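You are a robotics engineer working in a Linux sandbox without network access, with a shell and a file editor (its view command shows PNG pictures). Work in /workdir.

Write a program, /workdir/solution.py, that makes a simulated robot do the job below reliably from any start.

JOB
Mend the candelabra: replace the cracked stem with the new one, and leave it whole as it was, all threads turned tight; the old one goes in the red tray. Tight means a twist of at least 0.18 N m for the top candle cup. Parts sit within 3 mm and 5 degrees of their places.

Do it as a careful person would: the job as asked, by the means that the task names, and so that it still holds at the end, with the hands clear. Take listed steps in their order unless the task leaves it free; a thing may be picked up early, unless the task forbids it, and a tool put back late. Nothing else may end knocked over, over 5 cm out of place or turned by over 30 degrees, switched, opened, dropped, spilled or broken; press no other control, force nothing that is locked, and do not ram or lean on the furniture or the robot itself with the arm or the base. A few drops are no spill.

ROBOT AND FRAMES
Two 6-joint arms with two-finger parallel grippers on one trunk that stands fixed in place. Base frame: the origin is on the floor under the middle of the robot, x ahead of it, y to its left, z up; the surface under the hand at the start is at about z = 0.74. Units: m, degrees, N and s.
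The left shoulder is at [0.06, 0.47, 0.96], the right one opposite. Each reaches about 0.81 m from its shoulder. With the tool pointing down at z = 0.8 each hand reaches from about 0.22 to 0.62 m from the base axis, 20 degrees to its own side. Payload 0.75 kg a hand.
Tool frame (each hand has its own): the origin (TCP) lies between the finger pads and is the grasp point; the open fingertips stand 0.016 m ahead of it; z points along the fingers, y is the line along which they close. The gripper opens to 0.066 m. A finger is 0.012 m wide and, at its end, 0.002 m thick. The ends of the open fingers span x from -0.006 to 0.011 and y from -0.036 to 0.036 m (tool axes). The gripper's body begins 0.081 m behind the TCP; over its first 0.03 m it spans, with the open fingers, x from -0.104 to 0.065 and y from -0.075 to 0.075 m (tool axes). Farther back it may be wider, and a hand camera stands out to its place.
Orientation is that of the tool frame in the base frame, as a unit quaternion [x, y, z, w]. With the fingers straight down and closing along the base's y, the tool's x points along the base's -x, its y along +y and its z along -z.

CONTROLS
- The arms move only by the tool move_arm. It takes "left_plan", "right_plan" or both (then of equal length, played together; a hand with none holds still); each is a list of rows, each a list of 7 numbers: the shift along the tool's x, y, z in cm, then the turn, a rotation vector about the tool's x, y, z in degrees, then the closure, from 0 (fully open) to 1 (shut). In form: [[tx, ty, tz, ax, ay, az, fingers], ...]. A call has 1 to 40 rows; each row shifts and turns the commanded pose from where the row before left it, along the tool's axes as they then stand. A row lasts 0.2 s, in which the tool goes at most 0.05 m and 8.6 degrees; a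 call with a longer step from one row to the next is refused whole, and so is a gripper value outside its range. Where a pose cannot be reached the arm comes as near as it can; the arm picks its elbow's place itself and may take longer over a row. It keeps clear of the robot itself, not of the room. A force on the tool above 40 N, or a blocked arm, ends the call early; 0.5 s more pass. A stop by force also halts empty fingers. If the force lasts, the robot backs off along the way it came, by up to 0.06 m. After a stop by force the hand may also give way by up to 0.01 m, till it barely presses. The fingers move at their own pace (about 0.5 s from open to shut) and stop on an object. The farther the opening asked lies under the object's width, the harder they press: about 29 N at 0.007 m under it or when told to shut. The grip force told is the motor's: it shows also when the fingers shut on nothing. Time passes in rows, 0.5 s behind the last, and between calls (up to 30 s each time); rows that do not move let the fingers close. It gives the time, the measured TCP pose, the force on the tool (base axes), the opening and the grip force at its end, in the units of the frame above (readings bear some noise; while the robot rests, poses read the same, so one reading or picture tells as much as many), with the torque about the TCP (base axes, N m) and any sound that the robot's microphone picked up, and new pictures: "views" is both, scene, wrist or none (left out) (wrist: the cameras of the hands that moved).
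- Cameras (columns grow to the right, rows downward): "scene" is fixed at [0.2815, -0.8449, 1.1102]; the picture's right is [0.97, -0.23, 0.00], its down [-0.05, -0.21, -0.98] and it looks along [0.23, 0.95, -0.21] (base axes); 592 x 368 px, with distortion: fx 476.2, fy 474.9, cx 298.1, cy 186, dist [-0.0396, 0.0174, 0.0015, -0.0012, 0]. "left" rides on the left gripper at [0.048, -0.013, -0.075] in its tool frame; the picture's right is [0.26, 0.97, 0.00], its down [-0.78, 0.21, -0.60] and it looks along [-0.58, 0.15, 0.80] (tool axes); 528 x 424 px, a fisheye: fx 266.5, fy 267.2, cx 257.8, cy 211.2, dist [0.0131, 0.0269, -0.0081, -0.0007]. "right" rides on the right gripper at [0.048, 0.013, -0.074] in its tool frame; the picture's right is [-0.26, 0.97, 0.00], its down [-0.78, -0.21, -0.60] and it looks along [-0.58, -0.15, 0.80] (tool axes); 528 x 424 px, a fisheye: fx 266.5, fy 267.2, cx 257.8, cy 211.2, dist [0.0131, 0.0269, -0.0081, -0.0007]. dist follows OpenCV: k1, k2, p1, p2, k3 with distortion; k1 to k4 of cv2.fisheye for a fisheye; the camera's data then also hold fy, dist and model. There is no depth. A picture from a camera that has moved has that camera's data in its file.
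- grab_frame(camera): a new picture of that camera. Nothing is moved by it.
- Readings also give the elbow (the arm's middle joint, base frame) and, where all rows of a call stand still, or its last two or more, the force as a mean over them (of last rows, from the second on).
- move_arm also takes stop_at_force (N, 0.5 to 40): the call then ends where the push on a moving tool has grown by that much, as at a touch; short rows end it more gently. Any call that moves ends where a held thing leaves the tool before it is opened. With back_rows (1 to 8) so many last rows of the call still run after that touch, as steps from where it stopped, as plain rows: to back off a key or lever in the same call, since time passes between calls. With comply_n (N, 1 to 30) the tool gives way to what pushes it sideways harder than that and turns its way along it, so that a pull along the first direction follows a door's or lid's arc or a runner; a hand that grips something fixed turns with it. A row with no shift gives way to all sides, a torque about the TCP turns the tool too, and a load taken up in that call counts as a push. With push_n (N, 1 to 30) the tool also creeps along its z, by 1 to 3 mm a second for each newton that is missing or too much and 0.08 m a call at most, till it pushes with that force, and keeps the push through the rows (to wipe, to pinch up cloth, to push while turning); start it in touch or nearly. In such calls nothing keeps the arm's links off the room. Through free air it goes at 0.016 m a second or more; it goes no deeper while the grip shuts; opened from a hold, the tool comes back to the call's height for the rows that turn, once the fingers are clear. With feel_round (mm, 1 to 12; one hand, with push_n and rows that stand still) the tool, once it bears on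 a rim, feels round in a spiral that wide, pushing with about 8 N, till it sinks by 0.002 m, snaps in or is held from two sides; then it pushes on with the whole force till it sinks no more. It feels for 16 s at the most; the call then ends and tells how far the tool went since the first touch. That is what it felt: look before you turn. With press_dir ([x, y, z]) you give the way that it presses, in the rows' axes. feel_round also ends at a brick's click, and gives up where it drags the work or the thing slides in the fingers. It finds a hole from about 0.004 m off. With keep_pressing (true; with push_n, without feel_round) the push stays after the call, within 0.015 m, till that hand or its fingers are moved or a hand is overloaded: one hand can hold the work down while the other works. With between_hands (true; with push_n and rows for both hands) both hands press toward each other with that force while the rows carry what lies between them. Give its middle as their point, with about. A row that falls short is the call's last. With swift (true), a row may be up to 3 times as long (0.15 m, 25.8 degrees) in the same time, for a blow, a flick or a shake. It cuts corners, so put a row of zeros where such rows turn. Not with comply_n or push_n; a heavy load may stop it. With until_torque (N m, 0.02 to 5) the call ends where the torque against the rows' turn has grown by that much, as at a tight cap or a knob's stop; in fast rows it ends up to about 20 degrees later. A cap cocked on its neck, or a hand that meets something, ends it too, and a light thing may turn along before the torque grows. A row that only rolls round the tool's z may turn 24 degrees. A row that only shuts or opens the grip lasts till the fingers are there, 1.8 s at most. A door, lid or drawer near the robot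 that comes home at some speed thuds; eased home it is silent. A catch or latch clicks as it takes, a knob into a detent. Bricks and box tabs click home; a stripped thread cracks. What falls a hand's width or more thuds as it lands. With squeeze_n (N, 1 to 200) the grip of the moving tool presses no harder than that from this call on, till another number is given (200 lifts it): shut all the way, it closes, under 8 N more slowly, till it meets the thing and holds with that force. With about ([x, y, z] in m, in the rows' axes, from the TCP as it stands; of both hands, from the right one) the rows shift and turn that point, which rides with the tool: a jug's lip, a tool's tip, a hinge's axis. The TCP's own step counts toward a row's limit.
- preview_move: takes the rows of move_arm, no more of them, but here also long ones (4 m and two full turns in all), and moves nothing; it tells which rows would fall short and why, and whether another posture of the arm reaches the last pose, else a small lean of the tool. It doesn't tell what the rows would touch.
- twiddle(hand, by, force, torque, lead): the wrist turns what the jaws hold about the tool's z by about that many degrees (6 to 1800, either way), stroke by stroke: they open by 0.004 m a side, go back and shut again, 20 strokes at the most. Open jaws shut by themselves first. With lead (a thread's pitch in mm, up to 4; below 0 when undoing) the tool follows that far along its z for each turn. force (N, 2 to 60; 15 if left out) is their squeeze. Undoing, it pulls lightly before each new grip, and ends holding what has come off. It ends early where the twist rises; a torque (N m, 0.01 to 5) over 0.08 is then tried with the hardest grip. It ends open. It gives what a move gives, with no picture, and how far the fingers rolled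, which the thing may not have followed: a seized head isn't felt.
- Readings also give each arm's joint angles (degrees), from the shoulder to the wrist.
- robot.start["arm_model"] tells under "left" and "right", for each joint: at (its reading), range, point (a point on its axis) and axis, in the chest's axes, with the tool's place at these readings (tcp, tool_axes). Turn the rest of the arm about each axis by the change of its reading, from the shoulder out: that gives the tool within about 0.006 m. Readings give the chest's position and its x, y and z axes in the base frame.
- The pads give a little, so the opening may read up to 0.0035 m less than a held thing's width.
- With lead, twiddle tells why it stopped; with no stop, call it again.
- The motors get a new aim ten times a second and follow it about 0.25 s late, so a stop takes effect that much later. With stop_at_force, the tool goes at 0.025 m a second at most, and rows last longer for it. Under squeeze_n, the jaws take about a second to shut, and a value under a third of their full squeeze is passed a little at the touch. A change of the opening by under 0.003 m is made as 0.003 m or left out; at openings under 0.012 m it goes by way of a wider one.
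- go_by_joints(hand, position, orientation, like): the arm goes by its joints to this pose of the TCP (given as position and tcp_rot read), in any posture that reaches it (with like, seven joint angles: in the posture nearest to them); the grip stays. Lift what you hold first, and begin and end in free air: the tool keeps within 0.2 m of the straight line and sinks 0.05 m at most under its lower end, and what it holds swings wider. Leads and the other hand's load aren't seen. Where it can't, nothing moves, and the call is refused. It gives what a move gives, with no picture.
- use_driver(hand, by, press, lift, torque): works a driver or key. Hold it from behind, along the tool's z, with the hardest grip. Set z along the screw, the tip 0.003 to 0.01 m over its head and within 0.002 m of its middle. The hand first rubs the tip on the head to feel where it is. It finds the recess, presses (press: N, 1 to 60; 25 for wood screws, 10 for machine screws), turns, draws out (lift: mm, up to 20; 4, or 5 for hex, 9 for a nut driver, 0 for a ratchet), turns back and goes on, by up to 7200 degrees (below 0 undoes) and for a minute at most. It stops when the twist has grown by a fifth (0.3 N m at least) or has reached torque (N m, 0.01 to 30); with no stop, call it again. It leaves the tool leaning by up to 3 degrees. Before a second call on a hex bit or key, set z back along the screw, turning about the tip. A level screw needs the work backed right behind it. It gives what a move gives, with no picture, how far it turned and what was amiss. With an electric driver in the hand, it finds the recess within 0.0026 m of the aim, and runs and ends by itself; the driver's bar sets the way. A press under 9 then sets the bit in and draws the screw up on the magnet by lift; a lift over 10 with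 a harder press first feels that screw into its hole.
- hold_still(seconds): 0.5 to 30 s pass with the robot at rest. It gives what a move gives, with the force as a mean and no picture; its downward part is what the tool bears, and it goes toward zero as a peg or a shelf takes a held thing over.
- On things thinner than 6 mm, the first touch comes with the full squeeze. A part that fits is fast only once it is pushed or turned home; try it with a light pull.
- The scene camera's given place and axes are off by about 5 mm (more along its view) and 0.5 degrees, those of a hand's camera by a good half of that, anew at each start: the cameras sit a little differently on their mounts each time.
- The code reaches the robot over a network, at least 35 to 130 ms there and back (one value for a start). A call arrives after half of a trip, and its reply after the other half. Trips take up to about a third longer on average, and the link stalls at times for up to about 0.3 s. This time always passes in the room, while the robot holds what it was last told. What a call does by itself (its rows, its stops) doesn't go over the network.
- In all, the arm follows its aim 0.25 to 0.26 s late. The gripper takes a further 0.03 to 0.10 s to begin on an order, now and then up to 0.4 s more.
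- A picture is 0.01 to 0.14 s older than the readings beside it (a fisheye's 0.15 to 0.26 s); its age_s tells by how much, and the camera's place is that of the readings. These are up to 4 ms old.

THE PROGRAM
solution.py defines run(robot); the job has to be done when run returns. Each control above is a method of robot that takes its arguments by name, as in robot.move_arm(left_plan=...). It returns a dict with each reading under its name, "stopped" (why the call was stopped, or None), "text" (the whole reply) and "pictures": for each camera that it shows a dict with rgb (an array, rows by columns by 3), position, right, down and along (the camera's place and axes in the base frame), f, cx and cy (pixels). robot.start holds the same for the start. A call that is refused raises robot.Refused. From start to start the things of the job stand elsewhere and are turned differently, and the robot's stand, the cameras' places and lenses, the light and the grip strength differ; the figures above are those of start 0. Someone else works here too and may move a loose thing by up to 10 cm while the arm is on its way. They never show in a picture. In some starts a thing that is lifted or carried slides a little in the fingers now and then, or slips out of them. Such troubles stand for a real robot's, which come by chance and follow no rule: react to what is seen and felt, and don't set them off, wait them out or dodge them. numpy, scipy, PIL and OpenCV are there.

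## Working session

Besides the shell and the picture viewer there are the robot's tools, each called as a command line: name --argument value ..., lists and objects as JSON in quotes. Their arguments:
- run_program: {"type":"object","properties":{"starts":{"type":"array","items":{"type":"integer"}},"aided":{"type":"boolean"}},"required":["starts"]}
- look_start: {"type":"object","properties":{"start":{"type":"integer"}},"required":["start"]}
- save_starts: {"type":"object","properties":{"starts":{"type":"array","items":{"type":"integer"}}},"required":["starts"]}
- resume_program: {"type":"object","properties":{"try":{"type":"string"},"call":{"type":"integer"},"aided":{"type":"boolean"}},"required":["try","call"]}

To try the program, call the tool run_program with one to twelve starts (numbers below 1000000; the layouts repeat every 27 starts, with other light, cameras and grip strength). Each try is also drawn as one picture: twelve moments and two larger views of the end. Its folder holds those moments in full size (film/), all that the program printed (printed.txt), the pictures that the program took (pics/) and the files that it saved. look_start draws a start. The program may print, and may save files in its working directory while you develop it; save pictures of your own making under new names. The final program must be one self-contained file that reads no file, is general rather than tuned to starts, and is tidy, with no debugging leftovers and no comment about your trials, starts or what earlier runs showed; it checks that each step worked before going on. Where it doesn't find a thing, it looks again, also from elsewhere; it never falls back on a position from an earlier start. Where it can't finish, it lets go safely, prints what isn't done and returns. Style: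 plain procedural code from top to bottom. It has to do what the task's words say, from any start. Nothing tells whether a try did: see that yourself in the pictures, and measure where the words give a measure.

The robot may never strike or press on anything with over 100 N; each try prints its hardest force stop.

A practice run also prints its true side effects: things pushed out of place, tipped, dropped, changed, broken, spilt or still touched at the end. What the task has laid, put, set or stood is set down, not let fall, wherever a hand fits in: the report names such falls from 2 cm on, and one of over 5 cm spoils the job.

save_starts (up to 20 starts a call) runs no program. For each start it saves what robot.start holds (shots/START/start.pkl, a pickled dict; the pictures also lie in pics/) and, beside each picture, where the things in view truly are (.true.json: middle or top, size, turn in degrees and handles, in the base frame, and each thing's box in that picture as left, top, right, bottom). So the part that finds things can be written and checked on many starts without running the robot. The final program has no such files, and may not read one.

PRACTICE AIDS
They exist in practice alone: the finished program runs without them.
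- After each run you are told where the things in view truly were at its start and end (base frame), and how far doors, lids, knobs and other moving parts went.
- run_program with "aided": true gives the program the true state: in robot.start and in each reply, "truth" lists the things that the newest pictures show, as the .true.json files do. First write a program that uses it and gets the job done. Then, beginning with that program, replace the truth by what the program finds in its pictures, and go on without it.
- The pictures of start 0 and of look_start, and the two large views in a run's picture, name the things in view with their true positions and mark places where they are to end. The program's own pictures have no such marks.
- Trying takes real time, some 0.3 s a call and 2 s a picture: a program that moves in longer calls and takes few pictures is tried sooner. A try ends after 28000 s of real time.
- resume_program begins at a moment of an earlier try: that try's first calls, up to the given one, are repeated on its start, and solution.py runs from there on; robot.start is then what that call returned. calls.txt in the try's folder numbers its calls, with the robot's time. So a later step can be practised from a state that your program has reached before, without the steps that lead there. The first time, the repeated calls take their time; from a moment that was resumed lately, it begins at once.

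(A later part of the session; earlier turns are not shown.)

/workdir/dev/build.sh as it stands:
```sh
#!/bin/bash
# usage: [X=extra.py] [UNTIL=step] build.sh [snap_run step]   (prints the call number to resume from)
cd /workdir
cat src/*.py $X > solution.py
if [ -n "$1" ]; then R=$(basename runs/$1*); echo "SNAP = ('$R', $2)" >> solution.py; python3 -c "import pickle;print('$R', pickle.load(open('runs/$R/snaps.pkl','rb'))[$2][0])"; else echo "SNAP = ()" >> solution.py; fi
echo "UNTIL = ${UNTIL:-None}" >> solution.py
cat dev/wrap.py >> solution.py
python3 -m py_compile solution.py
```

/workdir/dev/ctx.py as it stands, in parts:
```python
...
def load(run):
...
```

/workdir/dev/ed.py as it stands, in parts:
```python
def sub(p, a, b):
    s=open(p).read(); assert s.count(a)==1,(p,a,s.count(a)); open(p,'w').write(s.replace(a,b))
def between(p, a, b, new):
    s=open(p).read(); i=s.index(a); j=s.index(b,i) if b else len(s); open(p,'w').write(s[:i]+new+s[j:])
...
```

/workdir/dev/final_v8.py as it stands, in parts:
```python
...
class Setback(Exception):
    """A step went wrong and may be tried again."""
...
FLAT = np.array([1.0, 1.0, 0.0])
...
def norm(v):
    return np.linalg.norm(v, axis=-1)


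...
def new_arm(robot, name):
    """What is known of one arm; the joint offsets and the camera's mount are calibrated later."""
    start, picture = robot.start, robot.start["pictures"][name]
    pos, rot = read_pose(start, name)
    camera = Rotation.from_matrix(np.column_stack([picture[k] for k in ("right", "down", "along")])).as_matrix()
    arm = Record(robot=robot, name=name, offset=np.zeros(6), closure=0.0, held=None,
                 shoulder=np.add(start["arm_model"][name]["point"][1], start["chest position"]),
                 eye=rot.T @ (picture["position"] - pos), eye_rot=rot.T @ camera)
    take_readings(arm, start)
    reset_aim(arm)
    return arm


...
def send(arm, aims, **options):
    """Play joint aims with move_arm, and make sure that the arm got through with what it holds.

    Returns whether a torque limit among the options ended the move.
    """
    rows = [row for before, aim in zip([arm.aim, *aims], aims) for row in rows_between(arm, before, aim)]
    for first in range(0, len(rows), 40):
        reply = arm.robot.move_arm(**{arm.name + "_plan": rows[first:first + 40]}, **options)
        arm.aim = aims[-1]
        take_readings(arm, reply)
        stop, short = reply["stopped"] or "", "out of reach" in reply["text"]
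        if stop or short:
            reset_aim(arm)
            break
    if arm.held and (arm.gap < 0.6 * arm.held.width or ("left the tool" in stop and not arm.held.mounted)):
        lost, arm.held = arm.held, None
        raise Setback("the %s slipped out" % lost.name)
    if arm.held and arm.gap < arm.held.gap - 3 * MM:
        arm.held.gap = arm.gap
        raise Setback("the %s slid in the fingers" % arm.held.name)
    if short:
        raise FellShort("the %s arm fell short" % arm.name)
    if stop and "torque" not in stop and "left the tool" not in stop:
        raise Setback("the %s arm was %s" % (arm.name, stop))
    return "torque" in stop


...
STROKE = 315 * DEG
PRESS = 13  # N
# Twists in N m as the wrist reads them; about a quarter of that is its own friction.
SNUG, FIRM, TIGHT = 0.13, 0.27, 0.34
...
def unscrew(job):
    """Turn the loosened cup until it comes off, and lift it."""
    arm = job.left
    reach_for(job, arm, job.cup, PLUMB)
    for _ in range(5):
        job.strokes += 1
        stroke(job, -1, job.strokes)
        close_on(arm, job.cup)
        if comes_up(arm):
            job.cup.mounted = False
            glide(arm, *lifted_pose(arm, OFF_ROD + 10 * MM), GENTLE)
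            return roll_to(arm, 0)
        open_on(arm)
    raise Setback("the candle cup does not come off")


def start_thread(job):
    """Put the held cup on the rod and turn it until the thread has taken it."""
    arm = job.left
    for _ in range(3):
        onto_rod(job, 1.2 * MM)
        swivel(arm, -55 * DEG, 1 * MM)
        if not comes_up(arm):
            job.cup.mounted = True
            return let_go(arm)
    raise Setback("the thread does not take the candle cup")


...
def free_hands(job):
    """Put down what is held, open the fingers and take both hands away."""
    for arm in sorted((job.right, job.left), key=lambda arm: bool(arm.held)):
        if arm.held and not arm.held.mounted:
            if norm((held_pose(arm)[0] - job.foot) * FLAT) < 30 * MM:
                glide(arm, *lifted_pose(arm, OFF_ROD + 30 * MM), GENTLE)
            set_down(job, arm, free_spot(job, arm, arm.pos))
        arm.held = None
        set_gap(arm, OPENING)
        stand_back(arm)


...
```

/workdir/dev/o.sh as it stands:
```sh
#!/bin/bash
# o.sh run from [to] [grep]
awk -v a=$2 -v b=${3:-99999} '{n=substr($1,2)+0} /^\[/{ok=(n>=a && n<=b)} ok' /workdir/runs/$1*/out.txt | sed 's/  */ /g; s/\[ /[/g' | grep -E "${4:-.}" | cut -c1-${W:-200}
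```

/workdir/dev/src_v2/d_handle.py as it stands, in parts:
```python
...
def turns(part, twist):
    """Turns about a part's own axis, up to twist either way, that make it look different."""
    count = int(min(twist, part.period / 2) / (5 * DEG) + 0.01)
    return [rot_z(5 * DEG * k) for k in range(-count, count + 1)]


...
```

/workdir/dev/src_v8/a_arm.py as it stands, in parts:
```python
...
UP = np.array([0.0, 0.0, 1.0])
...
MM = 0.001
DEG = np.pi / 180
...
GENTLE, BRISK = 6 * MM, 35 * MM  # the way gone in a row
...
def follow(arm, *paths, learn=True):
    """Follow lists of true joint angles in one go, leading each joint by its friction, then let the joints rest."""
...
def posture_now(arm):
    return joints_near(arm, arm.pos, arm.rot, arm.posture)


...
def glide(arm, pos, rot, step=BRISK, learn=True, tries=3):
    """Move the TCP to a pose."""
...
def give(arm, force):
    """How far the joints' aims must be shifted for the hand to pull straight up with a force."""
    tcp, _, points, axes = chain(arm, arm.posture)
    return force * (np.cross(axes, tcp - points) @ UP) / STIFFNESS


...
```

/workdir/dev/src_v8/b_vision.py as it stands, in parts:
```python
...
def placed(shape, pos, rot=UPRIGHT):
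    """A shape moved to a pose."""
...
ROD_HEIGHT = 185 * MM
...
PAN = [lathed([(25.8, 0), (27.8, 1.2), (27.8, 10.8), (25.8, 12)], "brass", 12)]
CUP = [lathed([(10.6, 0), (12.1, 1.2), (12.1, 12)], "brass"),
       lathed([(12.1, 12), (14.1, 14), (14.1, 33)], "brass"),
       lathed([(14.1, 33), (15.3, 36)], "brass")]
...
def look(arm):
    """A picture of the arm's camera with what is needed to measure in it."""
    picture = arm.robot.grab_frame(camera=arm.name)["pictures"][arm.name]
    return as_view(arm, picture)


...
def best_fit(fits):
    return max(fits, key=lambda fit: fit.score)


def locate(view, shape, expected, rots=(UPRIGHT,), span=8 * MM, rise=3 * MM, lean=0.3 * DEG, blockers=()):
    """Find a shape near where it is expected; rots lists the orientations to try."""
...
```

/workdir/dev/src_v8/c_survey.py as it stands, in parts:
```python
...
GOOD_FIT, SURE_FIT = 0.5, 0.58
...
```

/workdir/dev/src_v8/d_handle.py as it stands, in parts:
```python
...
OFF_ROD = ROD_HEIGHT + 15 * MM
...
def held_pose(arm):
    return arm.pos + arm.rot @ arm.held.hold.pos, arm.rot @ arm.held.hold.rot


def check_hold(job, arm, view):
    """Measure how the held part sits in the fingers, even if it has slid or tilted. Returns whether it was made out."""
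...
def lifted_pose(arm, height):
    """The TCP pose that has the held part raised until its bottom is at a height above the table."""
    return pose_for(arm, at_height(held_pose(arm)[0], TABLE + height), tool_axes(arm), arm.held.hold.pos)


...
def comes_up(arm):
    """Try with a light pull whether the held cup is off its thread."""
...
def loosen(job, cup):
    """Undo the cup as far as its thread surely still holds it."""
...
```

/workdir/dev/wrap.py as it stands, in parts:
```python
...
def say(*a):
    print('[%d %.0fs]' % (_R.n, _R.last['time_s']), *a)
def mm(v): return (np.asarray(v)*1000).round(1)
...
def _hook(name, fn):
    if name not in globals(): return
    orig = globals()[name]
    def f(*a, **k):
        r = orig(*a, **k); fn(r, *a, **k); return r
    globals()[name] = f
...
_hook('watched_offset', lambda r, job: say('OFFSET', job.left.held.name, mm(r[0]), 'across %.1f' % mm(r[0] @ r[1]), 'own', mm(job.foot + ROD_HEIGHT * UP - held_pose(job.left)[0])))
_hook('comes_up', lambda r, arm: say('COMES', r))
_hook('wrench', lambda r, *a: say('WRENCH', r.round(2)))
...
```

```bash
cd /workdir && cp solution.py dev/final_v8.py && for n in 506_left 523_left 577_left; do python3 -c "
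import json;d=json.load(open('runs/039_start204/pics/$n.json'));print({k:d[k] for k in d if k in('position','along','time_s')})"; done; cat runs/039_start204/printed.txt | head -5; grep -n "def stack" -A12 src/*.py; grep -n "def stand_back" -A12 src/*.py; grep -n "def new_job" -A40 src/*.py; grep -n "def surroundings" -A14 src/*.py; grep -n "ROD_HEIGHT =" -B12 -A25 src/*.py
```

```text
{'position': [0.3919, 0.0878, 1.0387], 'along': [0.6722, -0.4463, -0.5907]}
{'position': [0.388, 0.0854, 1.0106], 'along': [0.6399, -0.4203, -0.6433]}
{'position': [0.5202, 0.1581, 0.9174], 'along': [0.8126, -0.3508, -0.4655]}
Setback: the fingers did not close on the drip pan.
Setback: the left arm was stopped in row 11 (left hand): the arm was blocked; the commanded pose is now the measured one.
Setback: the candle cup slid in the fingers.
Setback: the left arm was stopped in row 11 (left hand): the force on the tool passed its limit at 45 N (the readings are from after the stop); the commanded pose is now the measured one.
Setback: the left arm was stopped in row 5 (left hand): the force on the tool passed its limit at 40 N (the readings are from after the stop); the commanded pose is now the measured one.
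src/c_survey.py:426:def stack(job, without=None):
src/c_survey.py-427-    """The shape of the foot with the parts that are on its rod now."""
src/c_survey.py-428-    return FOOT + ROD + [piece for part in job.parts if part.mounted and part is not without
src/c_survey.py-429-                         for piece in placed(part.shape, part.seat * UP, part.rot)]
src/c_survey.py-430-
src/c_survey.py-431-
src/c_survey.py-432-def turns(part, twist):
src/c_survey.py-433-    """Turns about a part's own axis, up to twist either way, that make it look different."""
src/c_survey.py-434-    count = int(min(twist, part.period / 2) / (5 * DEG) + 0.01)
src/c_survey.py-435-    return [rot_z(5 * DEG * k) for k in range(-count, count + 1)]
src/c_survey.py-436-
src/c_survey.py-437-
src/c_survey.py-438-def surroundings(job, *without):
src/c_survey.py:122:def stand_back(arm):
src/c_survey.py-123-    go_up(arm)
src/c_survey.py-124-    go_to_lookout(arm, *LOOKOUTS[arm.name][2])
src/c_survey.py-125-
src/c_survey.py-126-
src/c_survey.py-127-def overview(job):
src/c_survey.py-128-    """One view of the whole table."""
src/c_survey.py-129-    go_up(job.left)
src/c_survey.py-130-    go_to_lookout(job.left, 0.27, -42, 1.08, 80)
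src/c_survey.py-131-    return look(job.left)
src/c_survey.py-132-
src/c_survey.py-133-
src/c_survey.py-134-def look_round(arm, aside=0):
src/c_survey.py:170:def new_job(robot):
src/c_survey.py-171-    job = Record(left=new_arm(robot, "left"), right=new_arm(robot, "right"), room=0, relay=None, strokes=0, touched=None,
src/c_survey.py-172-                 tray=Record(name="tray", shape=TRAY, period=90 * DEG, pos=None, rot=UPRIGHT),
src/c_survey.py-173-                 old=new_part("cracked stem", STEM, 28, 51, 25, 33, (3, 0, 5)),
src/c_survey.py-174-                 new=new_part("new stem", STEM, 28, 51, 25, 33, (3, 0, 5)),
src/c_survey.py-175-                 collar=new_part("collar", COLLAR, 93, 35.4, 72, 6, (3, 0, 13)),
src/c_survey.py-176-                 branches=new_part("arm piece", ARMS, 107, 29.6, 74, 11, (3, 0, 10), 180),
src/c_survey.py-177-                 ball=new_part("ball", BALL, 131, 39.8, 72, 16, (3, 0, 6)),
src/c_survey.py-178-                 pan=new_part("drip pan", PAN, 163, 54.5, 72, 6, (3, 0, 13), 30),
src/c_survey.py-179-                 cup=new_part("candle cup", CUP, 175, 28.5, 72, 18, (1.3, 0, 10)))
src/c_survey.py-180-    job.parts = [job.old, job.new, job.collar, job.branches, job.ball, job.pan, job.cup]
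src/c_survey.py-181-    job.new.mounted = False
src/c_survey.py-182-    return job
src/c_survey.py-183-
src/c_survey.py-184-
src/c_survey.py-185-def search(job, name, finder):
src/c_survey.py-186-    """The best of the fits that a finder makes in the latest views; if none is sure, look round from elsewhere."""
src/c_survey.py-187-    for aside, enough in ((0.04, SURE_FIT), (-0.02, GOOD_FIT), (None, GOOD_FIT)):
src/c_survey.py-188-        fits = finder(job.views)
src/c_survey.py-189-        if any(fit.score > enough for fit in fits):
src/c_survey.py-190-            return best_fit(fits)
src/c_survey.py-191-        if aside is not None:
src/c_survey.py-192-            job.views = job.views + look_round(job.left, aside) + look_round(job.right, aside)
src/c_survey.py-193-    raise GiveUp("the %s is nowhere to be seen" % name)
src/c_survey.py-194-
src/c_survey.py-195-
src/c_survey.py-196-def find_standing(job, name, shape, rots=(UPRIGHT,), blockers=()):
src/c_survey.py-197-    """The pose of a thing that stands upright on the table."""
src/c_survey.py-198-    fit = search(job, name, lambda views: [seen_near(views, shape, place, rots, blockers)
src/c_survey.py-199-                                           for place in likely_places(views, shape, blockers)])
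src/c_survey.py-200-    return at_height(fit.pos, TABLE), rot_z(bearing(fit.rot[:, 0]))
src/c_survey.py-201-
src/c_survey.py-202-
src/c_survey.py-203-def find_tray(job, blockers):
src/c_survey.py-204-    rots = [rot_z(angle * DEG) for angle in range(0, 90, 5)]
src/c_survey.py-205-    job.tray.pos, job.tray.rot = find_standing(job, job.tray.name, TRAY, rots, blockers)
src/c_survey.py-206-
src/c_survey.py-207-
src/c_survey.py-208-def note_pose(job, part, fit):
src/c_survey.py-209-    """Note from a fit whether a part sits on the rod, stands on the table or has toppled, and where."""
src/c_survey.py-210-    upright = (abs(fit.rot[2, 2]) if part.reversible else fit.rot[2, 2]) > np.cos(14 * DEG)
src/c_survey.py:438:def surroundings(job, *without):
src/c_survey.py-439-    """The placed shapes of the candelabra and of the loose parts, but for some."""
src/c_survey.py-440-    parts = [part for part in job.parts if all(part is not other for other in without)]
src/c_survey.py-441-    return placed(FOOT + ROD, job.foot) + [piece for part in parts for piece in placed(
src/c_survey.py-442-        part.shape, job.foot + part.seat * UP if part.mounted else part.pos, part.rot)]
src/c_survey.py-443-
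src/c_survey.py-444-
src/c_survey.py-445-def out_of_place(job, view, thing):
src/c_survey.py-446-    """Whether a view shows the place of a thing on the table without it."""
src/c_survey.py-447-    shape, blockers = placed(thing.shape, thing.pos, thing.rot), surroundings(job, thing)
src/c_survey.py-448-    framed = all(in_picture(view, project(view, piece.points)).all() for piece in shape)
src/c_survey.py-449-    shown = len(outline(view, shape, blockers, 1).points)
src/c_survey.py-450-    if not framed or shown < max(45, 0.7 * len(outline(Record(**dict(vars(view), fingers=[])), shape, (), 1).points)):
src/c_survey.py-451-        return False
src/c_survey.py-452-    return locate(view, thing.shape, thing.pos, [thing.rot], 12 * MM, 6 * MM, blockers=blockers).score < GOOD_FIT
src/b_vision.py-32-        normals = piece.planes[:, :3] @ rot.T
src/b_vision.py-33-        result.append(Record(points=piece.points @ rot.T + pos, colour=piece.colour, thickness=piece.thickness,
src/b_vision.py-34-                             planes=np.column_stack([normals, piece.planes[:, 3] - normals @ pos])))
src/b_vision.py-35-    return result
src/b_vision.py-36-
src/b_vision.py-37-
src/b_vision.py-38-def depth_of(shape, rot):
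src/b_vision.py-39-    """How far a turned shape reaches below its origin."""
src/b_vision.py-40-    return -min((piece.points @ rot[2]).min() for piece in shape)
src/b_vision.py-41-
src/b_vision.py-42-
src/b_vision.py-43-TABLE = 0.74
src/b_vision.py:44:ROD_HEIGHT = 185 * MM
src/b_vision.py-45-FOOT = [lathed([(57.6, 0), (58, 1.4), (58, 3.5), (57.6, 6), (44, 12), (22, 19)], "brass", 48),
src/b_vision.py-46-        lathed([(14.4, 22), (16.3, 25), (16.1, 28)], "brass")]
src/b_vision.py-47-ROD = [lathed([(3.7, 28), (3.7, 171)], "steel", 24), lathed([(4, 171), (4, 183), (2.6, 185)], "steel", 24)]
src/b_vision.py-48-STEM = [lathed([(11.6, 0), (22.1, 12), (24.8, 18), (26.1, 25), (26.1, 40), (24.5, 47), (21.9, 52), (11.3, 65)], "blue")]
src/b_vision.py-49-COLLAR = [lathed([(15.6, 0), (17.7, 1.5), (17.7, 12.5), (15.8, 14)], "brass")]
src/b_vision.py-50-ARMS = [lathed([(12.9, 0), (14.9, 2), (14.9, 22), (12.9, 24)], "brass")] + branch(1) + branch(-1)
src/b_vision.py-51-BALL = [lathed([(10.2, 0), (16.2, 4.5), (19.2, 10), (19.9, 16), (19, 22), (15.6, 27.5), (9.8, 32)], "white")]
src/b_vision.py-52-PAN = [lathed([(25.8, 0), (27.8, 1.2), (27.8, 10.8), (25.8, 12)], "brass", 12)]
src/b_vision.py-53-CUP = [lathed([(10.6, 0), (12.1, 1.2), (12.1, 12)], "brass"),
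src/b_vision.py-54-       lathed([(12.1, 12), (14.1, 14), (14.1, 33)], "brass"),
src/b_vision.py-55-       lathed([(14.1, 33), (15.3, 36)], "brass")]
src/b_vision.py-56-TRAY = [solid([(x + r * np.cos(a), y + r * np.sin(a), z) for x in (-48, 48) for y in (-48, 48)
src/b_vision.py-57-               for r, z in ((10, 0), (12, 24)) for a in np.arange(16) * np.pi / 8], "red")]
src/b_vision.py-58-FINGER_END = np.array([(-1.2, 0, 16), (5.8, 0.1, 16.4), (-1, 2, 16), (8.9, 0.3, 16.7),
src/b_vision.py-59-                       (-26.1, 6.8, -54), (17.1, 3.2, -32), (18.7, 21.3, -32), (-12, 22, -54)])
src/b_vision.py-60-FINGER_ROOT = np.array([(17, 3, -32), (19, 22, -32), (30, 4, -46), (30, 36, -46), (30, 4, -62), (30, 36, -62),
src/b_vision.py-61-                        (-26, 7, -54), (-26, 30, -62)])
src/b_vision.py-62-FINGERS = {side: [solid(points * (1, side, 1), "dark") for points in (FINGER_END, FINGER_ROOT)] for side in (1, -1)}
src/b_vision.py-63-
src/b_vision.py-64-
src/b_vision.py-65-# ---------------------------------------------------------------- pictures
src/b_vision.py-66-
src/b_vision.py-67-def look(arm):
src/b_vision.py-68-    """A picture of the arm's camera with what is needed to measure in it."""
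src/b_vision.py-69-    picture = arm.robot.grab_frame(camera=arm.name)["pictures"][arm.name]
```

```bash
cd /workdir && grep -n "^def locate" -A28 src/b_vision.py && grep -n "^def best_fit" -A4 src/*.py && grep -n "GOOD_FIT.*=" src/*.py | head -2 && cat dev/ed.py && python3 - <<'E'
exec(open('dev/ed.py').read())
between(D,'def comes_up(arm):','def loosen(job, cup):','''def pan_follows(job):
    """Whether the hand's camera shows the drip pan as close under the held cup as the thread would keep it."""
    arm, pan, view = job.left, job.pan, look(job.left)
    check_hold(job, arm, view)
    (pos, rot), rots = held_pose(arm), [turn @ pan.rot for turn in turns(pan, 15 * DEG)]
    hanging = pos - (ROD_HEIGHT - pan.seat) * UP
    fit = best_fit(locate(view, PAN, place, rots, 8 * MM, 8 * MM, 1 * DEG, placed(CUP, pos, rot))
                   for place in (job.foot + pan.seat * UP, hanging))
    return fit.score > GOOD_FIT and fit.pos[2] > hanging[2] - 10 * MM


def lift_cup(job):
    """Try with a light pull whether the held cup is off its thread, and lift it clear if it is. Returns whether it was."""
    arm = job.left
    start, height = posture_now(arm), arm.pos[2]
    follow(arm, np.linspace(start, start + give(arm, 7), 4), learn=False)
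    free = arm.pos[2] > height + PLAY
    if free:
        glide(arm, *lifted_pose(arm, OFF_ROD + 15 * MM), GENTLE, learn=False)
        free = not pan_follows(job)
    job.cup.mounted = not free
    if not free:
        follow(arm, np.linspace(arm.posture, start, 6), learn=False)
    return free


''')
E
grep -n "def loosen" -B6 -A3 src/d_handle.py
```

```text
290:def locate(view, shape, expected, rots=(UPRIGHT,), span=8 * MM, rise=3 * MM, lean=0.3 * DEG, blockers=()):
291-    """Find a shape near where it is expected; rots lists the orientations to try."""
292-    def best_of(pos, rots, span, rise):
293-        return max([(*best_shift(view, shape, pos, rot, span, rise, blockers), rot) for rot in rots], key=lambda trial: trial[0])[1:]
294-    pos, rot = best_of(expected, rots, span, rise)
295-    if len(rots) > 1:
296-        pos, rot = best_of(pos, [rot_z(angle * DEG) @ rot for angle in range(-3, 4)], 4 * MM, 3 * MM)
297-    slack = [span, span, rise, lean, lean, 5 * DEG]
298-    fit = refine(view, shape, pos, rot, slack, blockers)
299-    if fit.support > 0.75:
300-        return fit
301-    return best_fit([fit, refine(view, shape, expected, rot, slack, blockers, (7, 5, 4, 3, 2, 2, 2))])
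302-
303-
304-# ---------------------------------------------------------------- calibration
305-
306-def calibrate_mount(arm, views):
307-    """Find where the camera sits on the hand from the outline of the fingers."""
308-    steady = as_view(arm, dict(views[0].picture, rgb=np.max([view.smooth for view in views], axis=0)))
309-    steady.pos, steady.rot, steady.fingers = arm.eye, arm.eye_rot, []
310-    fingers = fingers_at(np.zeros(3), UPRIGHT, views[0].gap)
311-    ends, roots = fingers[::2], placed(fingers[1::2], 4 * MM * UP)
312-    _, shift = best_shift(steady, ends, np.zeros(3), UPRIGHT, 12 * MM, 10 * MM, roots)
313-    fit = refine(steady, ends, shift, UPRIGHT, [3 * MM] * 3 + [0.25 * DEG] * 3, placed(roots, shift))
314-    if fit.support < 0.6:
315-        raise Setback("the %s camera does not show its fingers" % arm.name)
316-    arm.eye, arm.eye_rot = fit.rot.T @ (arm.eye - fit.pos), fit.rot.T @ arm.eye_rot
317-
318-
src/b_vision.py:286:def best_fit(fits):
src/b_vision.py-287-    return max(fits, key=lambda fit: fit.score)
src/b_vision.py-288-
src/b_vision.py-289-
src/b_vision.py-290-def locate(view, shape, expected, rots=(UPRIGHT,), span=8 * MM, rise=3 * MM, lean=0.3 * DEG, blockers=()):
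src/c_survey.py:7:GOOD_FIT, SURE_FIT = 0.5, 0.58
def sub(p, a, b):
    s=open(p).read(); assert s.count(a)==1,(p,a,s.count(a)); open(p,'w').write(s.replace(a,b))
def between(p, a, b, new):
    s=open(p).read(); i=s.index(a); j=s.index(b,i) if b else len(s); open(p,'w').write(s[:i]+new+s[j:])
A,B,C,D,J=['/workdir/src/%s.py'%n for n in ('a_arm','b_vision','c_survey','d_handle','e_job')]
421-    job.cup.mounted = not free
422-    if not free:
423-        follow(arm, np.linspace(arm.posture, start, 6), learn=False)
424-    return free
425-
426-
427:def loosen(job, cup):
428-    """Undo the cup as far as its thread surely still holds it."""
429-    reach_for(job, job.left, cup, PLUMB)
430-    if not job.strokes and not any(wrench(job, -1, np.inf)[-1] < SNUG for _ in range(3)):
```

```bash
cd /workdir && python3 - <<'E'
exec(open('dev/ed.py').read())
between(D,'def pan_follows(job):','def loosen(job, cup):','''def comes_up(arm):
    """Try with a light pull whether the held cup is off its thread."""
    start, height = posture_now(arm), arm.pos[2]
    path = np.linspace(start, start + give(arm, 7), 4)
    follow(arm, path, learn=False)
    if arm.pos[2] > height + PLAY:
        return True
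    follow(arm, path[::-1], learn=False)
    return False


def pan_follows(job, arm):
    """Whether the hand's camera shows the drip pan as close under the held cup as the thread would keep it."""
    pan, view = job.pan, look(arm)
    check_hold(job, arm, view)
    (pos, rot), rots = held_pose(arm), [turn @ pan.rot for turn in turns(pan, 15 * DEG)]
    hanging = pos - (ROD_HEIGHT - pan.seat) * UP
    fit = best_fit(locate(view, PAN, place, rots, 8 * MM, 8 * MM, 1 * DEG, placed(CUP, pos, rot))
                   for place in (job.foot + pan.seat * UP, hanging))
    return fit.score > GOOD_FIT and fit.pos[2] > hanging[2] - 10 * MM


def draw_off(job, arm, clearance):
    """Lift the held part off the rod; a cup that its thread still holds is put back. Returns whether the part came off."""
    part, start = arm.held, posture_now(arm)
    part.mounted = False
    glide(arm, *lifted_pose(arm, OFF_ROD + clearance), GENTLE, learn=False)
    part.mounted = part is job.cup and pan_follows(job, arm)
    if part.mounted:
        follow(arm, np.linspace(arm.posture, start, 10), learn=False)
    return not part.mounted


''')
sub(D,'PRESS = 13  # N\n','PLAY = 3.5 * MM  # how far the hand may rise in a light pull on a cup that is screwed on\nPRESS = 13  # N\n')
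sub(D,'''        if comes_up(arm):
            job.cup.mounted = False
            glide(arm, *lifted_pose(arm, OFF_ROD + 10 * MM), GENTLE)
            return''','''        if comes_up(arm) and draw_off(job, arm, 15 * MM):
            return''')
sub(D,'        if not comes_up(arm):\n','        if not (comes_up(arm) and draw_off(job, arm, 15 * MM)):\n')
sub(J,'''        if arm.held and not arm.held.mounted:
            if norm((held_pose(arm)[0] - job.foot) * FLAT) < 30 * MM:
                glide(arm, *lifted_pose(arm, OFF_ROD + 30 * MM), GENTLE)
''','''        if arm.held and not arm.held.mounted and norm((held_pose(arm)[0] - job.foot) * FLAT) < 30 * MM:
            draw_off(job, arm, 30 * MM)
        if arm.held and not arm.held.mounted:
''')
sub(A,'closure=0.0, held=None,\n','closure=0.0, held=None, stops=0,\n')
sub(A,'''        raise Setback("the %s arm was %s" % (arm.name, stop))''','''        arm.stops += 1
        raise (Setback if arm.stops < 3 else GiveUp)("the %s arm was %s" % (arm.name, stop))''')
sub('/workdir/dev/wrap.py',"_hook('comes_up'","_hook('pan_follows', lambda r, job, arm: say('FOLLOWS', r, 'hanging', mm(held_pose(arm)[0][2] - 0.022)))\n_hook('comes_up'")
E
cat > dev/x_pull.py <<'E'

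# dev: make the light pull answer "free" wrongly, to exercise the camera check
PLAY = -1.0
E
X=dev/x_pull.py dev/build.sh 038_start175 13
for r in 035_start107 037_start161 036_start152 035_start42; do python3 -c "import pickle;s=pickle.load(open('runs/$r/snaps.pkl','rb'));print('$r',s[2][0],s[13][0],s[14][0])" ; done; python3 dev/walk.py 037 | cut -c1-22
```

```text
038_start175 370
035_start107 100 458 488
037_start161 101 403 440
036_start152 87 383 411
035_start42 90 489 516
037_start111  r 576 n 
037_start127  r 556 n 
037_start137  r 577 n 
037_start144  r 550 n 
037_start145  r 524 n 
037_start148  r 577 n 
037_start150  r 579 n 
037_start154  r 554 n 
037_start157  r 569 n 
037_start161  r 563 n 
```

```bash
cd /workdir && UNTIL=14 X=dev/x_pull.py dev/build.sh 038_start175 13
```

```text
038_start175 370
```

resume_program --try "038_start175" --call 370 --aided true

```text
start 175: the program ran to its end; ended at 689 s after 2 calls; force stops 0; side effects: none; picture: runs/040_start175/film.png
truly, at the start (base frame, m): candelabra foot middle [0.378, -0.008, 0.833], turned -71.0 degrees; new stem middle [0.482, 0.282, 0.773], turned -86.0 degrees; brass collar middle [0.378, -0.008, 0.84], turned -71.0 degrees; brass arm piece middle [0.378, -0.008, 0.87], turned -71.0 degrees; white china ball middle [0.378, -0.008, 0.887], turned -71.0 degrees; brass drip pan middle [0.378, -0.008, 0.909], turned -71.0 degrees; top candle cup middle [0.378, -0.008, 0.933], turned -71.0 degrees; cracked stem middle [0.378, -0.008, 0.8], turned -71.0 degrees; scrap tray top [0.478, -0.161, 0.744], turned -89.0 degrees; red tray middle [0.478, -0.161, 0.754], turned -89.0 degrees
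truly, at the end (base frame, m): candelabra foot middle [0.379, -0.007, 0.833], turned -70.0 degrees; new stem middle [0.38, -0.007, 0.8], turned -158.0 degrees; brass collar middle [0.38, -0.007, 0.84], turned -70.0 degrees; brass arm piece middle [0.378, -0.006, 0.87], turned -69.0 degrees; white china ball middle [0.379, -0.007, 0.887], turned -70.0 degrees; brass drip pan middle [0.379, -0.007, 0.909], turned -69.0 degrees; top candle cup middle [0.362, 0.33, 0.758], turned -170.0 degrees; cracked stem middle [0.478, -0.158, 0.776], turned -86.0 degrees; scrap tray top [0.478, -0.161, 0.744], turned -89.0 degrees; red tray middle [0.478, -0.161, 0.754], turned -89.0 degrees
un
    try: _run(_R)
         ~~~~^^^^
  File "solution.py", line 1843, in run
    persist(job, *steps[0][1:])
    ~~~~~~~^^^^^^^^^^^^^^^^^^^^
  File "solution.py", line 1941, in persist
    elif hasattr(v, 'mounted'): vars(getattr(job, name)).update({x: y for x, y in vars(v).items() if x in ('pos', 'rot', 'mounted', 'place', 'astray', 'faced') or not hasattr(getattr(job, name), x)})
                                ~~~~^^^^^^^^^^^^^^^^^^^^
TypeError: vars() argument must have __dict__ attribute
 real 3 s cpu 1
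```

```bash
cd /workdir && python3 - <<'E'
exec(open('dev/ed.py').read())
s=open('dev/wrap.py').read()
if "name != 'touched' and" not in s: sub('/workdir/dev/wrap.py',"elif hasattr(v, 'mounted'):","elif name != 'touched' and hasattr(v, 'mounted'):")
E
UNTIL=14 X=dev/x_pull.py dev/build.sh 038_start175 13
```

```text
038_start175 370
```

resume_program --try "038_start175" --call 370 --aided true

```text
start 175: the program ran to its end; ended at 780 s after 53 calls; force stops 0; side effects: none; picture: runs/041_start175/film.png
truly, at the start (base frame, m): candelabra foot middle [0.378, -0.008, 0.833], turned -71.0 degrees; new stem middle [0.482, 0.282, 0.773], turned -86.0 degrees; brass collar middle [0.378, -0.008, 0.84], turned -71.0 degrees; brass arm piece middle [0.378, -0.008, 0.87], turned -71.0 degrees; white china ball middle [0.378, -0.008, 0.887], turned -71.0 degrees; brass drip pan middle [0.378, -0.008, 0.909], turned -71.0 degrees; top candle cup middle [0.378, -0.008, 0.933], turned -71.0 degrees; cracked stem middle [0.378, -0.008, 0.8], turned -71.0 degrees; scrap tray top [0.478, -0.161, 0.744], turned -89.0 degrees; red tray middle [0.478, -0.161, 0.754], turned -89.0 degrees
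truly, at the end (base frame, m): candelabra foot middle [0.372, -0.007, 0.833], turned -62.0 degrees; new stem middle [0.372, -0.007, 0.8], turned -151.0 degrees; brass collar middle [0.373, -0.007, 0.84], turned -63.0 degrees; brass arm piece middle [0.372, -0.007, 0.87], turned -62.0 degrees; white china ball middle [0.372, -0.007, 0.887], turned -62.0 degrees; brass drip pan middle [0.372, -0.007, 0.909], turned -62.0 degrees; top candle cup middle [0.23, -0.042, 0.758], turned 175.0 degrees; cracked stem middle [0.478, -0.158, 0.776], turned -86.0 degrees; scrap tray top [0.478, -0.161, 0.744], turned -89.0 degrees; cedar ring middle [0.335, 0.505, 0.79], turned -81.0 degrees; folded orange t-shirt middle [0.336, 0.51, 0.771], turned -89.0 degrees; folded red t-shirt middle [0.335, 0.502, 0.75], turned -91.0 degrees; blue shorts middle [0.571, 0.48, 0.775], its own corners (two of the hem, then the upper outer ends) [[0.522, 0.496, 0.745], [0.564, 0.38, 0.745], [0.605, 0.429, 0.745], [0.602, 0.474, 0.745]], the middle of its top edge [0.665, 0.51, 0.749], 26% lying open; tub middle [0.567, 0.48, 0.777], turned -90.0 degrees; brush middle [0.37, -0.435, 0.784], turned -88.0 degrees; red tray middle [0.478, -0.161, 0.754], turned -89.0 degrees
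sured one.
Setback: the right arm was stopped in row 5 (right hand): the arm was blocked (hand on the other arm); the commanded pose is now the measured one.
Stopped: the right arm was stopped in row 5 (right hand): the arm was blocked (hand on the other arm); the commanded pose is now the measured one. Not done: put on the candle cup, tighten the candle cup, check all parts up to the candle cup.
 real 128 s cpu 8
```

```bash
cd /workdir && W=190 dev/o.sh 041 22 99
```

```text
[22 727s] mv l 1 [374.9 -5.1 956.3] err [0.2 0.3 -0.7] q [-3. 67. 2.] F [-1.5 1.2 -2. ] gap 27.5
[23 728s] mv l 1 [374.9 -5.6 956.6] err [0.2 0.3 -0.6] q [-3. 67. 2.] F [0. -1.6 -0.5] gap 27.5
[24 729s] mv l 1 [374.5 -5. 950. ] err [-0.4 0.7 0.5] q [-3. 67. 2.] F [-1.3 2.6 -0.5] gap 27.5
[25 729s] TRUTH new 380 -7 801 y-158 t0; cup 379 -7 940 y158 t0
[25 729s] fit#32 r brass25 [375.2 -9.1 737.5] tilt [-0.2 -0. ] yaw 0 sc 0.77 sup 0.85 n 373
[25 729s] fit#33 r brass3 [374.5 -8. 918.3] tilt [1. -1.] yaw -9 sc 0.00 sup 0.00 n 0
[25 729s] fit#34 r brass3 [374.5 -8. 918.3] tilt [1. -1.] yaw -9 sc 0.00 sup 0.00 n 0
[25 729s] OFFSET candle cup [0.2 -1.1 4.2] across -1.1 own [0.2 -1.1 4.2]
[26 730s] !! None ['right hand out of reach, approached as far as the arm can: row 3 (row 3: the arm would meet the other arm; short by 0.012 m and 3.0 degrees)']
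[27 731s] ANCHOR r go_by_joints moved [0. 0.07 -0.21 0.02 0.08 -0.08]
[28 733s] !! stopped in row 5 (right hand): the arm was blocked (hand on the other arm); the commanded pose is now the measured one ['right hand out of reach, approached as far as the arm ca
[29 734s] !! None ['stops so far: 1']
[29 734s] ANCHOR r go_by_joints moved [-0.05 0. -0.01 0.03 0.02 0.13]
[30 735s] !! stopped in row 5 (right hand): the arm was blocked (hand on the other arm); the commanded pose is now the measured one ['stops so far: 2', 'stopped in row 5 (right hand): the ar
[30 735s] ANCHOR r move_arm moved [0. 0. 0. 0. 0. 0.]
Setback: the right arm was stopped in row 5 (right hand): the arm was blocked (hand on the other arm); the commanded pose is now the measured one.
[31 736s] !! None ['stops so far: 2']
[31 736s] gap r 66.0 -> 66.0 [260.9 3.3 1049.4]
[32 738s] !! stopped in row 5 (right hand): the arm was blocked (hand on the other arm); the commanded pose is now the measured one ['stops so far: 3', 'stopped in row 5 (right hand): the ar
[32 738s] ANCHOR r move_arm moved [0. 0. 0. 0. 0. 0.]
Setback: the right arm was stopped in row 5 (right hand): the arm was blocked (hand on the other arm); the commanded pose is now the measured one.
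[33 739s] !! None ['stops so far: 3']
[33 739s] gap r 66.0 -> 66.0 [252.2 -17.7 1055.6]
[34 740s] !! stopped in row 5 (right hand): the arm was blocked (hand on the other arm); the commanded pose is now the measured one ['stops so far: 4', 'stopped in row 5 (right hand): the ar
[35 741s] !! None ['stops so far: 4']
[35 741s] ANCHOR r go_by_joints moved [0.58 0.39 -0.3 0.11 0.21 0.08]
Stopped: the right arm was stopped in row 5 (right hand): the arm was blocked (hand on the other arm); the commanded pose is now the measured one. Not done: put on the candle cup, tighten th
[36 742s] !! None ['stops so far: 4']
[36 742s] gap r 66.0 -> 66.0 [271.9 -52.2 1058.4]
[37 744s] !! None ['stops so far: 4']
[37 744s] mv r 8 [414. -281.1 1059.2] err [1. 1. -0.8] q [5. 60. -2.] F [0.1 0.3 -0.2] gap 66.0
[38 747s] !! None ['stops so far: 4']
[38 747s] mv l 8 [353. -28.3 996.6] err [-21.4 -23.4 -0.5] q [-4. 72. -24.] F [-1.5 2.3 -2.9] gap 27.5
[39 747s] TRUTH foot 372 -7 833 y-62 t0; new 372 -7 800 y-151 t0; collar 373 -7 840 y-63 t0; piece 372 -7 870 y-62 t0; ball 372 -7 887 y-62 t0; pan 372 -7 909 y-62 t0; cup 358 -31 987 y-179 
[39 747s] fit#35 l brass3 [351.9 -33. 970.4] tilt [6.2 7.2] yaw 12 sc 0.57 sup 0.56 n 128
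[39 747s] fit#36 l brass3 [351.5 -32.9 970.6] tilt [6.2 7.3] yaw 12 sc 0.57 sup 0.56 n 125
[39 747s] fit#37 l brass3 [351.6 -33. 970.6] tilt [6.1 7.3] yaw 13 sc 0.57 sup 0.55 n 125
[39 747s] fit#38 l brass3 [352. -33.6 958.8] tilt [6.3 7.2] yaw 12 sc 0.28 sup 0.33 n 112
[39 747s] fit#39 l brass3 [354.7 -36.4 976.9] tilt [-19. 22.6] yaw 20 sc 0.29 sup 0.22 n 126
[39 747s] fit#40 l brass3 [358.5 -37.9 974.7] tilt [-18.3 25.3] yaw 18 sc 0.31 sup 0.32 n 131
[39 747s] fit#41 l brass3 [353.8 -35.4 974.7] tilt [-13.7 18.6] yaw 18 sc 0.32 sup 0.27 n 142
[39 747s] fit#42 l brass3 [357.2 -36. 972.6] tilt [-14.3 18.7] yaw 19 sc 0.31 sup 0.29 n 147
[39 747s] fit#43 l brass3 [352.3 -34.6 973.7] tilt [-8.8 17.2] yaw 16 sc 0.39 sup 0.36 n 131
[39 747s] fit#44 l brass3 [356.5 -35.5 971.7] tilt [-10.4 17. ] yaw 17 sc 0.35 sup 0.33 n 128
[39 747s] fit#45 l brass3 [350.9 -33.2 972.9] tilt [-3. 12.8] yaw 15 sc 0.45 sup 0.43 n 126
[39 747s] fit#46 l brass3 [353.1 -32.8 970.5] tilt [1. 7.7] yaw 14 sc 0.55 sup 0.55 n 125
[39 747s] fit#47 l brass3 [352.7 -32.8 970.3] tilt [3.2 6.7] yaw 12 sc 0.63 sup 0.66 n 125
[39 747s] fit#48 l brass3 [352.9 -32.3 970.2] tilt [2.7 5. ] yaw 14 sc 0.65 sup 0.69 n 121
[39 747s] fit#49 l brass3 [352.4 -32.4 970.3] tilt [4. 5.1] yaw 15 sc 0.65 sup 0.68 n 124
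[39 747s] fit#50 l brass3 [352.5 -32.3 970.3] tilt [3.9 4.9] yaw 15 sc 0.65 sup 0.70 n 126
[39 747s] fit#51 l brass3 [352.1 -32.3 970.1] tilt [8.2 4. ] yaw 14 sc 0.61 sup 0.62 n 117
[39 747s] fit#52 l brass3 [351.7 -32.1 970.6] tilt [5.7 4.7] yaw 16 sc 0.61 sup 0.64 n 128
[39 747s] fit#53 l brass3 [351.1 -32. 970.4] tilt [11.5 1.7] yaw 14 sc 0.56 sup 0.54 n 112
[39 747s] fit#54 l brass3 [351.2 -31.7 970.6] tilt [8.9 2.2] yaw 15 sc 0.56 sup 0.54 n 116
[39 747s] fit#55 l brass3 [348.4 -30.9 972.4] tilt [16.5 -4.2] yaw 13 sc 0.59 sup 0.61 n 96
[39 747s] fit#56 l brass3 [349.7 -31.2 971.4] tilt [13.9 1.1] yaw 15 sc 0.51 sup 0.47 n 114
[39 747s] fit#57 l brass3 [347.3 -30.2 973.5] tilt [19.8 -5.9] yaw 12 sc 0.54 sup 0.55 n 96
[39 747s] fit#58 l brass3 [346.8 -30.3 971.6] tilt [28.2 -4.7] yaw 16 sc 0.35 sup 0.41 n 97
[39 747s] fit#59 l brass3 [342. -28. 978.8] tilt [29.9 -9.8] yaw 16 sc 0.43 sup 0.42 n 98
[39 747s] fit#60 l brass3 [346.4 -29.7 972.1] tilt [28.6 -8.9] yaw 16 sc 0.36 sup 0.40 n 101
[39 747s] HOLD [6.1 -0.2 25.9] pitch 72.1 side 0.3
[39 747s] fit#61 l brass1 [367.4 -7.7 905.8] tilt [0.7 0. ] yaw -3 sc 0.78 sup 0.86 n 107
[39 747s] fit#62 l brass1 [353.6 -32.2 958.1] tilt [-0. 0.] yaw -6 sc 0.17 sup 0.23 n 87
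[39 747s] fit#63 l brass1 [353.4 -33.9 945.6] tilt [-0. -0.1] yaw -3 sc 0.09 sup 0.16 n 92
[39 747s] FOLLOWS False hanging 948.4
[39 747s] SPOT left [290. 55.] wanted [353. -28.3]
[40 753s] !! None ['stops so far: 4']
[40 753s] mv l 5 [231.9 -29.3 825.2] err [-57.2 -86.3 -174.8] q [2. 34. -37.] F [0.8 -1.2 0.1] gap 27.5
[41 753s] TRUTH cup 238 -31 815 y177 t7
[41 753s] fit#64 l brass3 [231.9 -34.8 798.8] tilt [5. 8.6] yaw 8 sc 0.59 sup 0.53 n 131
[41 753s] fit#65 l brass3 [232. -34.9 798.8] tilt [4.5 9. ] yaw 12 sc 0.60 sup 0.55 n 128
[41 753s] fit#66 l brass3 [231.9 -34.8 798.8] tilt [5. 8.7] yaw 8 sc 0.59 sup 0.53 n 130
[41 753s] fit#67 l brass3 [232.6 -36. 786.6] tilt [5.1 8.6] yaw 8 sc 0.25 sup 0.25 n 119
[41 753s] fit#68 l brass3 [236.2 -39.2 796.8] tilt [-18.4 26. ] yaw 15 sc 0.37 sup 0.41 n 108
[41 753s] fit#69 l brass3 [239.4 -39.7 803.1] tilt [-20.2 25.9] yaw 15 sc 0.33 sup 0.35 n 116
[41 753s] fit#70 l brass3 [235.3 -37.4 797.6] tilt [-15.8 21.1] yaw 15 sc 0.36 sup 0.33 n 132
[41 753s] fit#71 l brass3 [237.7 -38.8 800.8] tilt [-14.4 22.8] yaw 12 sc 0.32 sup 0.32 n 142
[41 753s] fit#72 l brass3 [231.7 -34.4 802.7] tilt [-11.4 16.7] yaw 14 sc 0.45 sup 0.40 n 131
[41 753s] fit#73 l brass3 [235.4 -37.7 799.8] tilt [-9.2 18.7] yaw 12 sc 0.37 sup 0.35 n 124
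[41 753s] fit#74 l brass3 [232.7 -35.1 799.4] tilt [-2.7 12. ] yaw 11 sc 0.56 sup 0.53 n 129
[41 753s] fit#75 l brass3 [232.4 -34.8 799. ] tilt [0.8 9.6] yaw 8 sc 0.63 sup 0.60 n 128
[41 753s] fit#76 l brass3 [232.3 -34.8 798.9] tilt [1.6 9.4] yaw 9 sc 0.65 sup 0.62 n 127
[41 753s] fit#77 l brass3 [232.2 -34.5 799. ] tilt [1.6 7.8] yaw 5 sc 0.68 sup 0.65 n 126
[41 753s] fit#78 l brass3 [232.3 -34.4 798.8] tilt [1.8 6.6] yaw 9 sc 0.70 sup 0.70 n 125
[41 753s] fit#79 l brass3 [232.3 -34.4 798.8] tilt [1.7 6.6] yaw 9 sc 0.71 sup 0.71 n 123
[41 753s] fit#80 l brass3 [231.5 -34.1 798.7] tilt [7.2 4.8] yaw 9 sc 0.67 sup 0.63 n 114
[41 753s] fit#81 l brass3 [231.9 -34.3 798.8] tilt [4. 6.4] yaw 9 sc 0.67 sup 0.64 n 122
[41 753s] fit#82 l brass3 [231.2 -33.7 798.8] tilt [8.8 3. ] yaw 9 sc 0.70 sup 0.68 n 109
[41 753s] fit#83 l brass3 [231.2 -33.8 798.8] tilt [8.6 3. ] yaw 10 sc 0.70 sup 0.68 n 109
[41 753s] fit#84 l brass3 [229.9 -33. 799.7] tilt [13.1 1. ] yaw 9 sc 0.66 sup 0.66 n 107
[41 753s] fit#85 l brass3 [230.8 -33.6 799. ] tilt [10.6 2.4] yaw 11 sc 0.69 sup 0.67 n 109
[41 753s] fit#86 l brass3 [224.5 -30.4 804.2] tilt [20.1 -6.6] yaw 7 sc 0.55 sup 0.55 n 96
[41 753s] fit#87 l brass3 [228.7 -32.7 797.8] tilt [23.5 -5.3] yaw 9 sc 0.40 sup 0.43 n 94
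[41 753s] fit#88 l brass3 [223.4 -27. 806.5] tilt [29.1 -9.4] yaw 11 sc 0.44 sup 0.47 n 118
[41 753s] fit#89 l brass3 [226.5 -30.6 800. ] tilt [26.9 -9.3] yaw 10 sc 0.36 sup 0.40 n 103
[41 753s] HOLD [5.5 0.8 26.3] pitch 73.5 side -3.5
[42 757s] !! None ['stops so far: 4']
[42 757s] mv l 8 [227.1 -31.5 785.4] err [-61.2 -88. 7.9] q [2. 31. -38.] F [-0.2 -0.4 -1.9] gap 27.5
[43 766s] !! None ['stops so far: 4']
[44 767s] !! None ['stops so far: 4']
[44 767s] mv l 37 [226.6 -34.5 783.2] err [-61.6 -91. 17.8] q [3. 30. -40.] F [-1.2 0.4 2.5] gap 27.5
[45 768s] !! None ['stops so far: 4']
[45 768s] gap l 44.5 -> 44.5 [228.1 -33.9 783.2]
[46 770s] !! None ['stops so far: 4']
[46 770s] mv l 4 [201.3 -119.7 849.1] err [-19.8 -100.1 23.8] q [3. 52. -42.] F [0.2 1.1 -1.5] gap 44.5
[47 771s] !! None ['stops so far: 4']
[47 771s] gap l 66.0 -> 65.6 [201.3 -119.6 849.3]
[48 773s] !! None ['left hand out of reach, approached as far as the arm can: row 3 (row 3: the arm is stretched; short by 0.026 m and 0.0 degrees)', 'stops so far: 4']
[49 774s] !! None ['stops so far: 4']
[49 774s] ANCHOR l go_by_joints moved [-0.01 0.73 -1.48 0.02 0.8 0.01]
[50 776s] !! None ['stops so far: 4']
[50 776s] mv l 5 [201.7 -118.7 1000.8] err [0.5 0.9 0.8] q [2. 77. -16.] F [-2. 5.8 -2.3] gap 65.6
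[51 780s] !! None ['stops so far: 4']
[51 780s] mv l 18 [419.2 438.5 1040.9] err [0.7 -0.3 0.9] q [-3. 44. 2.] F [0.6 0.1 1. ] gap 65.6
```

```bash
cd /workdir && W=230 dev/o.sh 041 0 22 | grep -v "fit#.* l "; echo ----; W=200 dev/o.sh 038_start175 366 400 'mv r|!!|ANCH|STEP|OFFS'
```

```text
[1 687s] ANCHOR l go_by_joints moved [0.1 0.95 0.74 -0.14 -0.39 0.46]
[2 689s] ANCHOR r go_by_joints moved [-0.05 -0.37 0.39 0.31 -0.31 -0.26]
[2 689s] STEP 13 call 372 mount ['candle cup']
[2 689s] PLAN foot [375. -7.8] relay [375. 165.] [('crac', 0, [365, 170]), ('new ', 0, [375, 165]), ('coll', 0, [560, 140]), ('arm ', 0, [505, 65]), ('ball', 0, [285, -105]), ('drip', 0, [610, 190]), ('cand', 0, [355, 330])]
[3 691s] !! None ['left hand out of reach, approached as far as the arm can: row 8 (row 8: joint 5 at its end (1 is at the shoulder); short by 0.007 m and 1.0 degrees)']
[4 692s] ANCHOR l go_by_joints moved [-0.01 -0.06 0.05 -0. 0. -0. ]
[5 696s] mv l 15 [342.5 336.7 1001. ] err [0.4 -0.2 1. ] q [-3. 58. 2.] F [0.8 -0.2 -0.8] gap 65.6
[6 698s] mv l 8 [342.1 337.2 825.7] err [0.1 0.3 0.7] q [-2. 18. 1.] F [-0.5 1.1 -0.4] gap 65.6
[8 700s] mv l 3 [347.3 333.8 802.7] err [-0.4 -0.2 -0.9] q [-3. 13. 2.] F [0.8 -0.1 -0.9] gap 65.6
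[9 703s] mv l 5 [357.5 329.3 770.4] err [-0. -0.1 0.1] q [-4. 8. 3.] F [-0.5 -0.1 0.7] gap 65.6
[11 704s] mv l 1 [358.2 329.3 766.6] err [-1.8 1. -1.2] q [-3. 7. 3.] F [0.2 0.6 -0.2] gap 65.6
[12 705s] gap l 0 -> 27.5 [359.2 330. 766.9]
[13 708s] mv l 6 [359.2 331.9 796.8] err [-0. 1.7 -0.7] q [-2. 14. 2.] F [-0.1 0.3 -1.8] gap 27.5
[14 714s] mv l 7 [372.8 -7.6 992.6] err [13.6 -339.5 -7.4] q [-3. 73. 2.] F [0.8 -1.5 -0.6] gap 27.5
[15 714s] TRUTH cup 377 -10 983 y158 t0
[15 714s] HOLD [5.9 -0.4 26.5] pitch 72.3 side 0.3
[16 720s] mv r 13 [186.5 59.2 1003.8] err [-112.7 178.6 68.8] q [-41. 59. 85.] F [-0.2 -2.4 0.4] gap 66.0
[17 722s] mv l 4 [372.9 -5.7 958.8] err [-1.4 -0.1 -3.3] q [-3. 67. 2.] F [-2.8 3.3 -2.3] gap 27.5
[18 722s] TRUTH cup 378 -8 949 y158 t0
[18 722s] fit#29 r brass25 [375.3 -9.1 737.4] tilt [-0.2 0.1] yaw 0 sc 0.78 sup 0.85 n 376
[18 722s] fit#30 r brass3 [373. -8.9 927.1] tilt [0.5 -0.1] yaw -9 sc 0.00 sup 0.00 n 0
[18 722s] fit#31 r brass3 [373. -8.9 927.1] tilt [0.5 -0.1] yaw -9 sc 0.00 sup 0.00 n 0
[18 722s] OFFSET candle cup [1.6 -0. -4.7] across 0.2 own [1.6 -0. -4.7]
[19 723s] mv l 1 [374.5 -4.9 956.3] err [0. 0.4 -0.7] q [-3. 67. 2.] F [-3.5 3.8 -3.3] gap 27.5
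[20 724s] mv l 1 [376.8 -7.6 960.7] err [1.2 -1.3 3.2] q [-3. 67. 2.] F [1.4 -2.7 1. ] gap 27.5
[21 726s] mv l 1 [375.3 -5.9 956.7] err [0.4 -0.4 -0.5] q [-3. 67. 2.] F [0.5 -0.3 -0.7] gap 27.5
[22 727s] mv l 1 [374.9 -5.1 956.3] err [0.2 0.3 -0.7] q [-3. 67. 2.] F [-1.5 1.2 -2. ] gap 27.5
----
[370 686s] STEP 13 call 370 mount ['candle cup']
[382 712s] mv r 13 [299. -118.9 937. ] err [-0.2 -0.2 2. ] q [5. -29. -2.] F [0. -0.4 -0.3] gap 66.0
[384 714s] OFFSET candle cup [2. 2.5 -8. ] across 0.0 own [0.1 -0.8 -4.7]
[388 718s] OFFSET candle cup [2. 2.2 1.2] across -0.2 own [0. -0.6 4.4]
[394 724s] OFFSET candle cup [3.1 3.7 1.2] across -0.1 own [-0. -0.4 4.4]
[395 726s] mv r 3 [299.7 -118.9 999.5] err [0.7 -0. -0.5] q [7. -13. -4.] F [0.7 0. -0.9] gap 66.0
[396 730s] mv r 11 [412.4 -283. 1057.4] err [-0.7 -0.9 -2.6] q [5. 61. -1.] F [-1.6 -1. -1.4] gap 66.0
```

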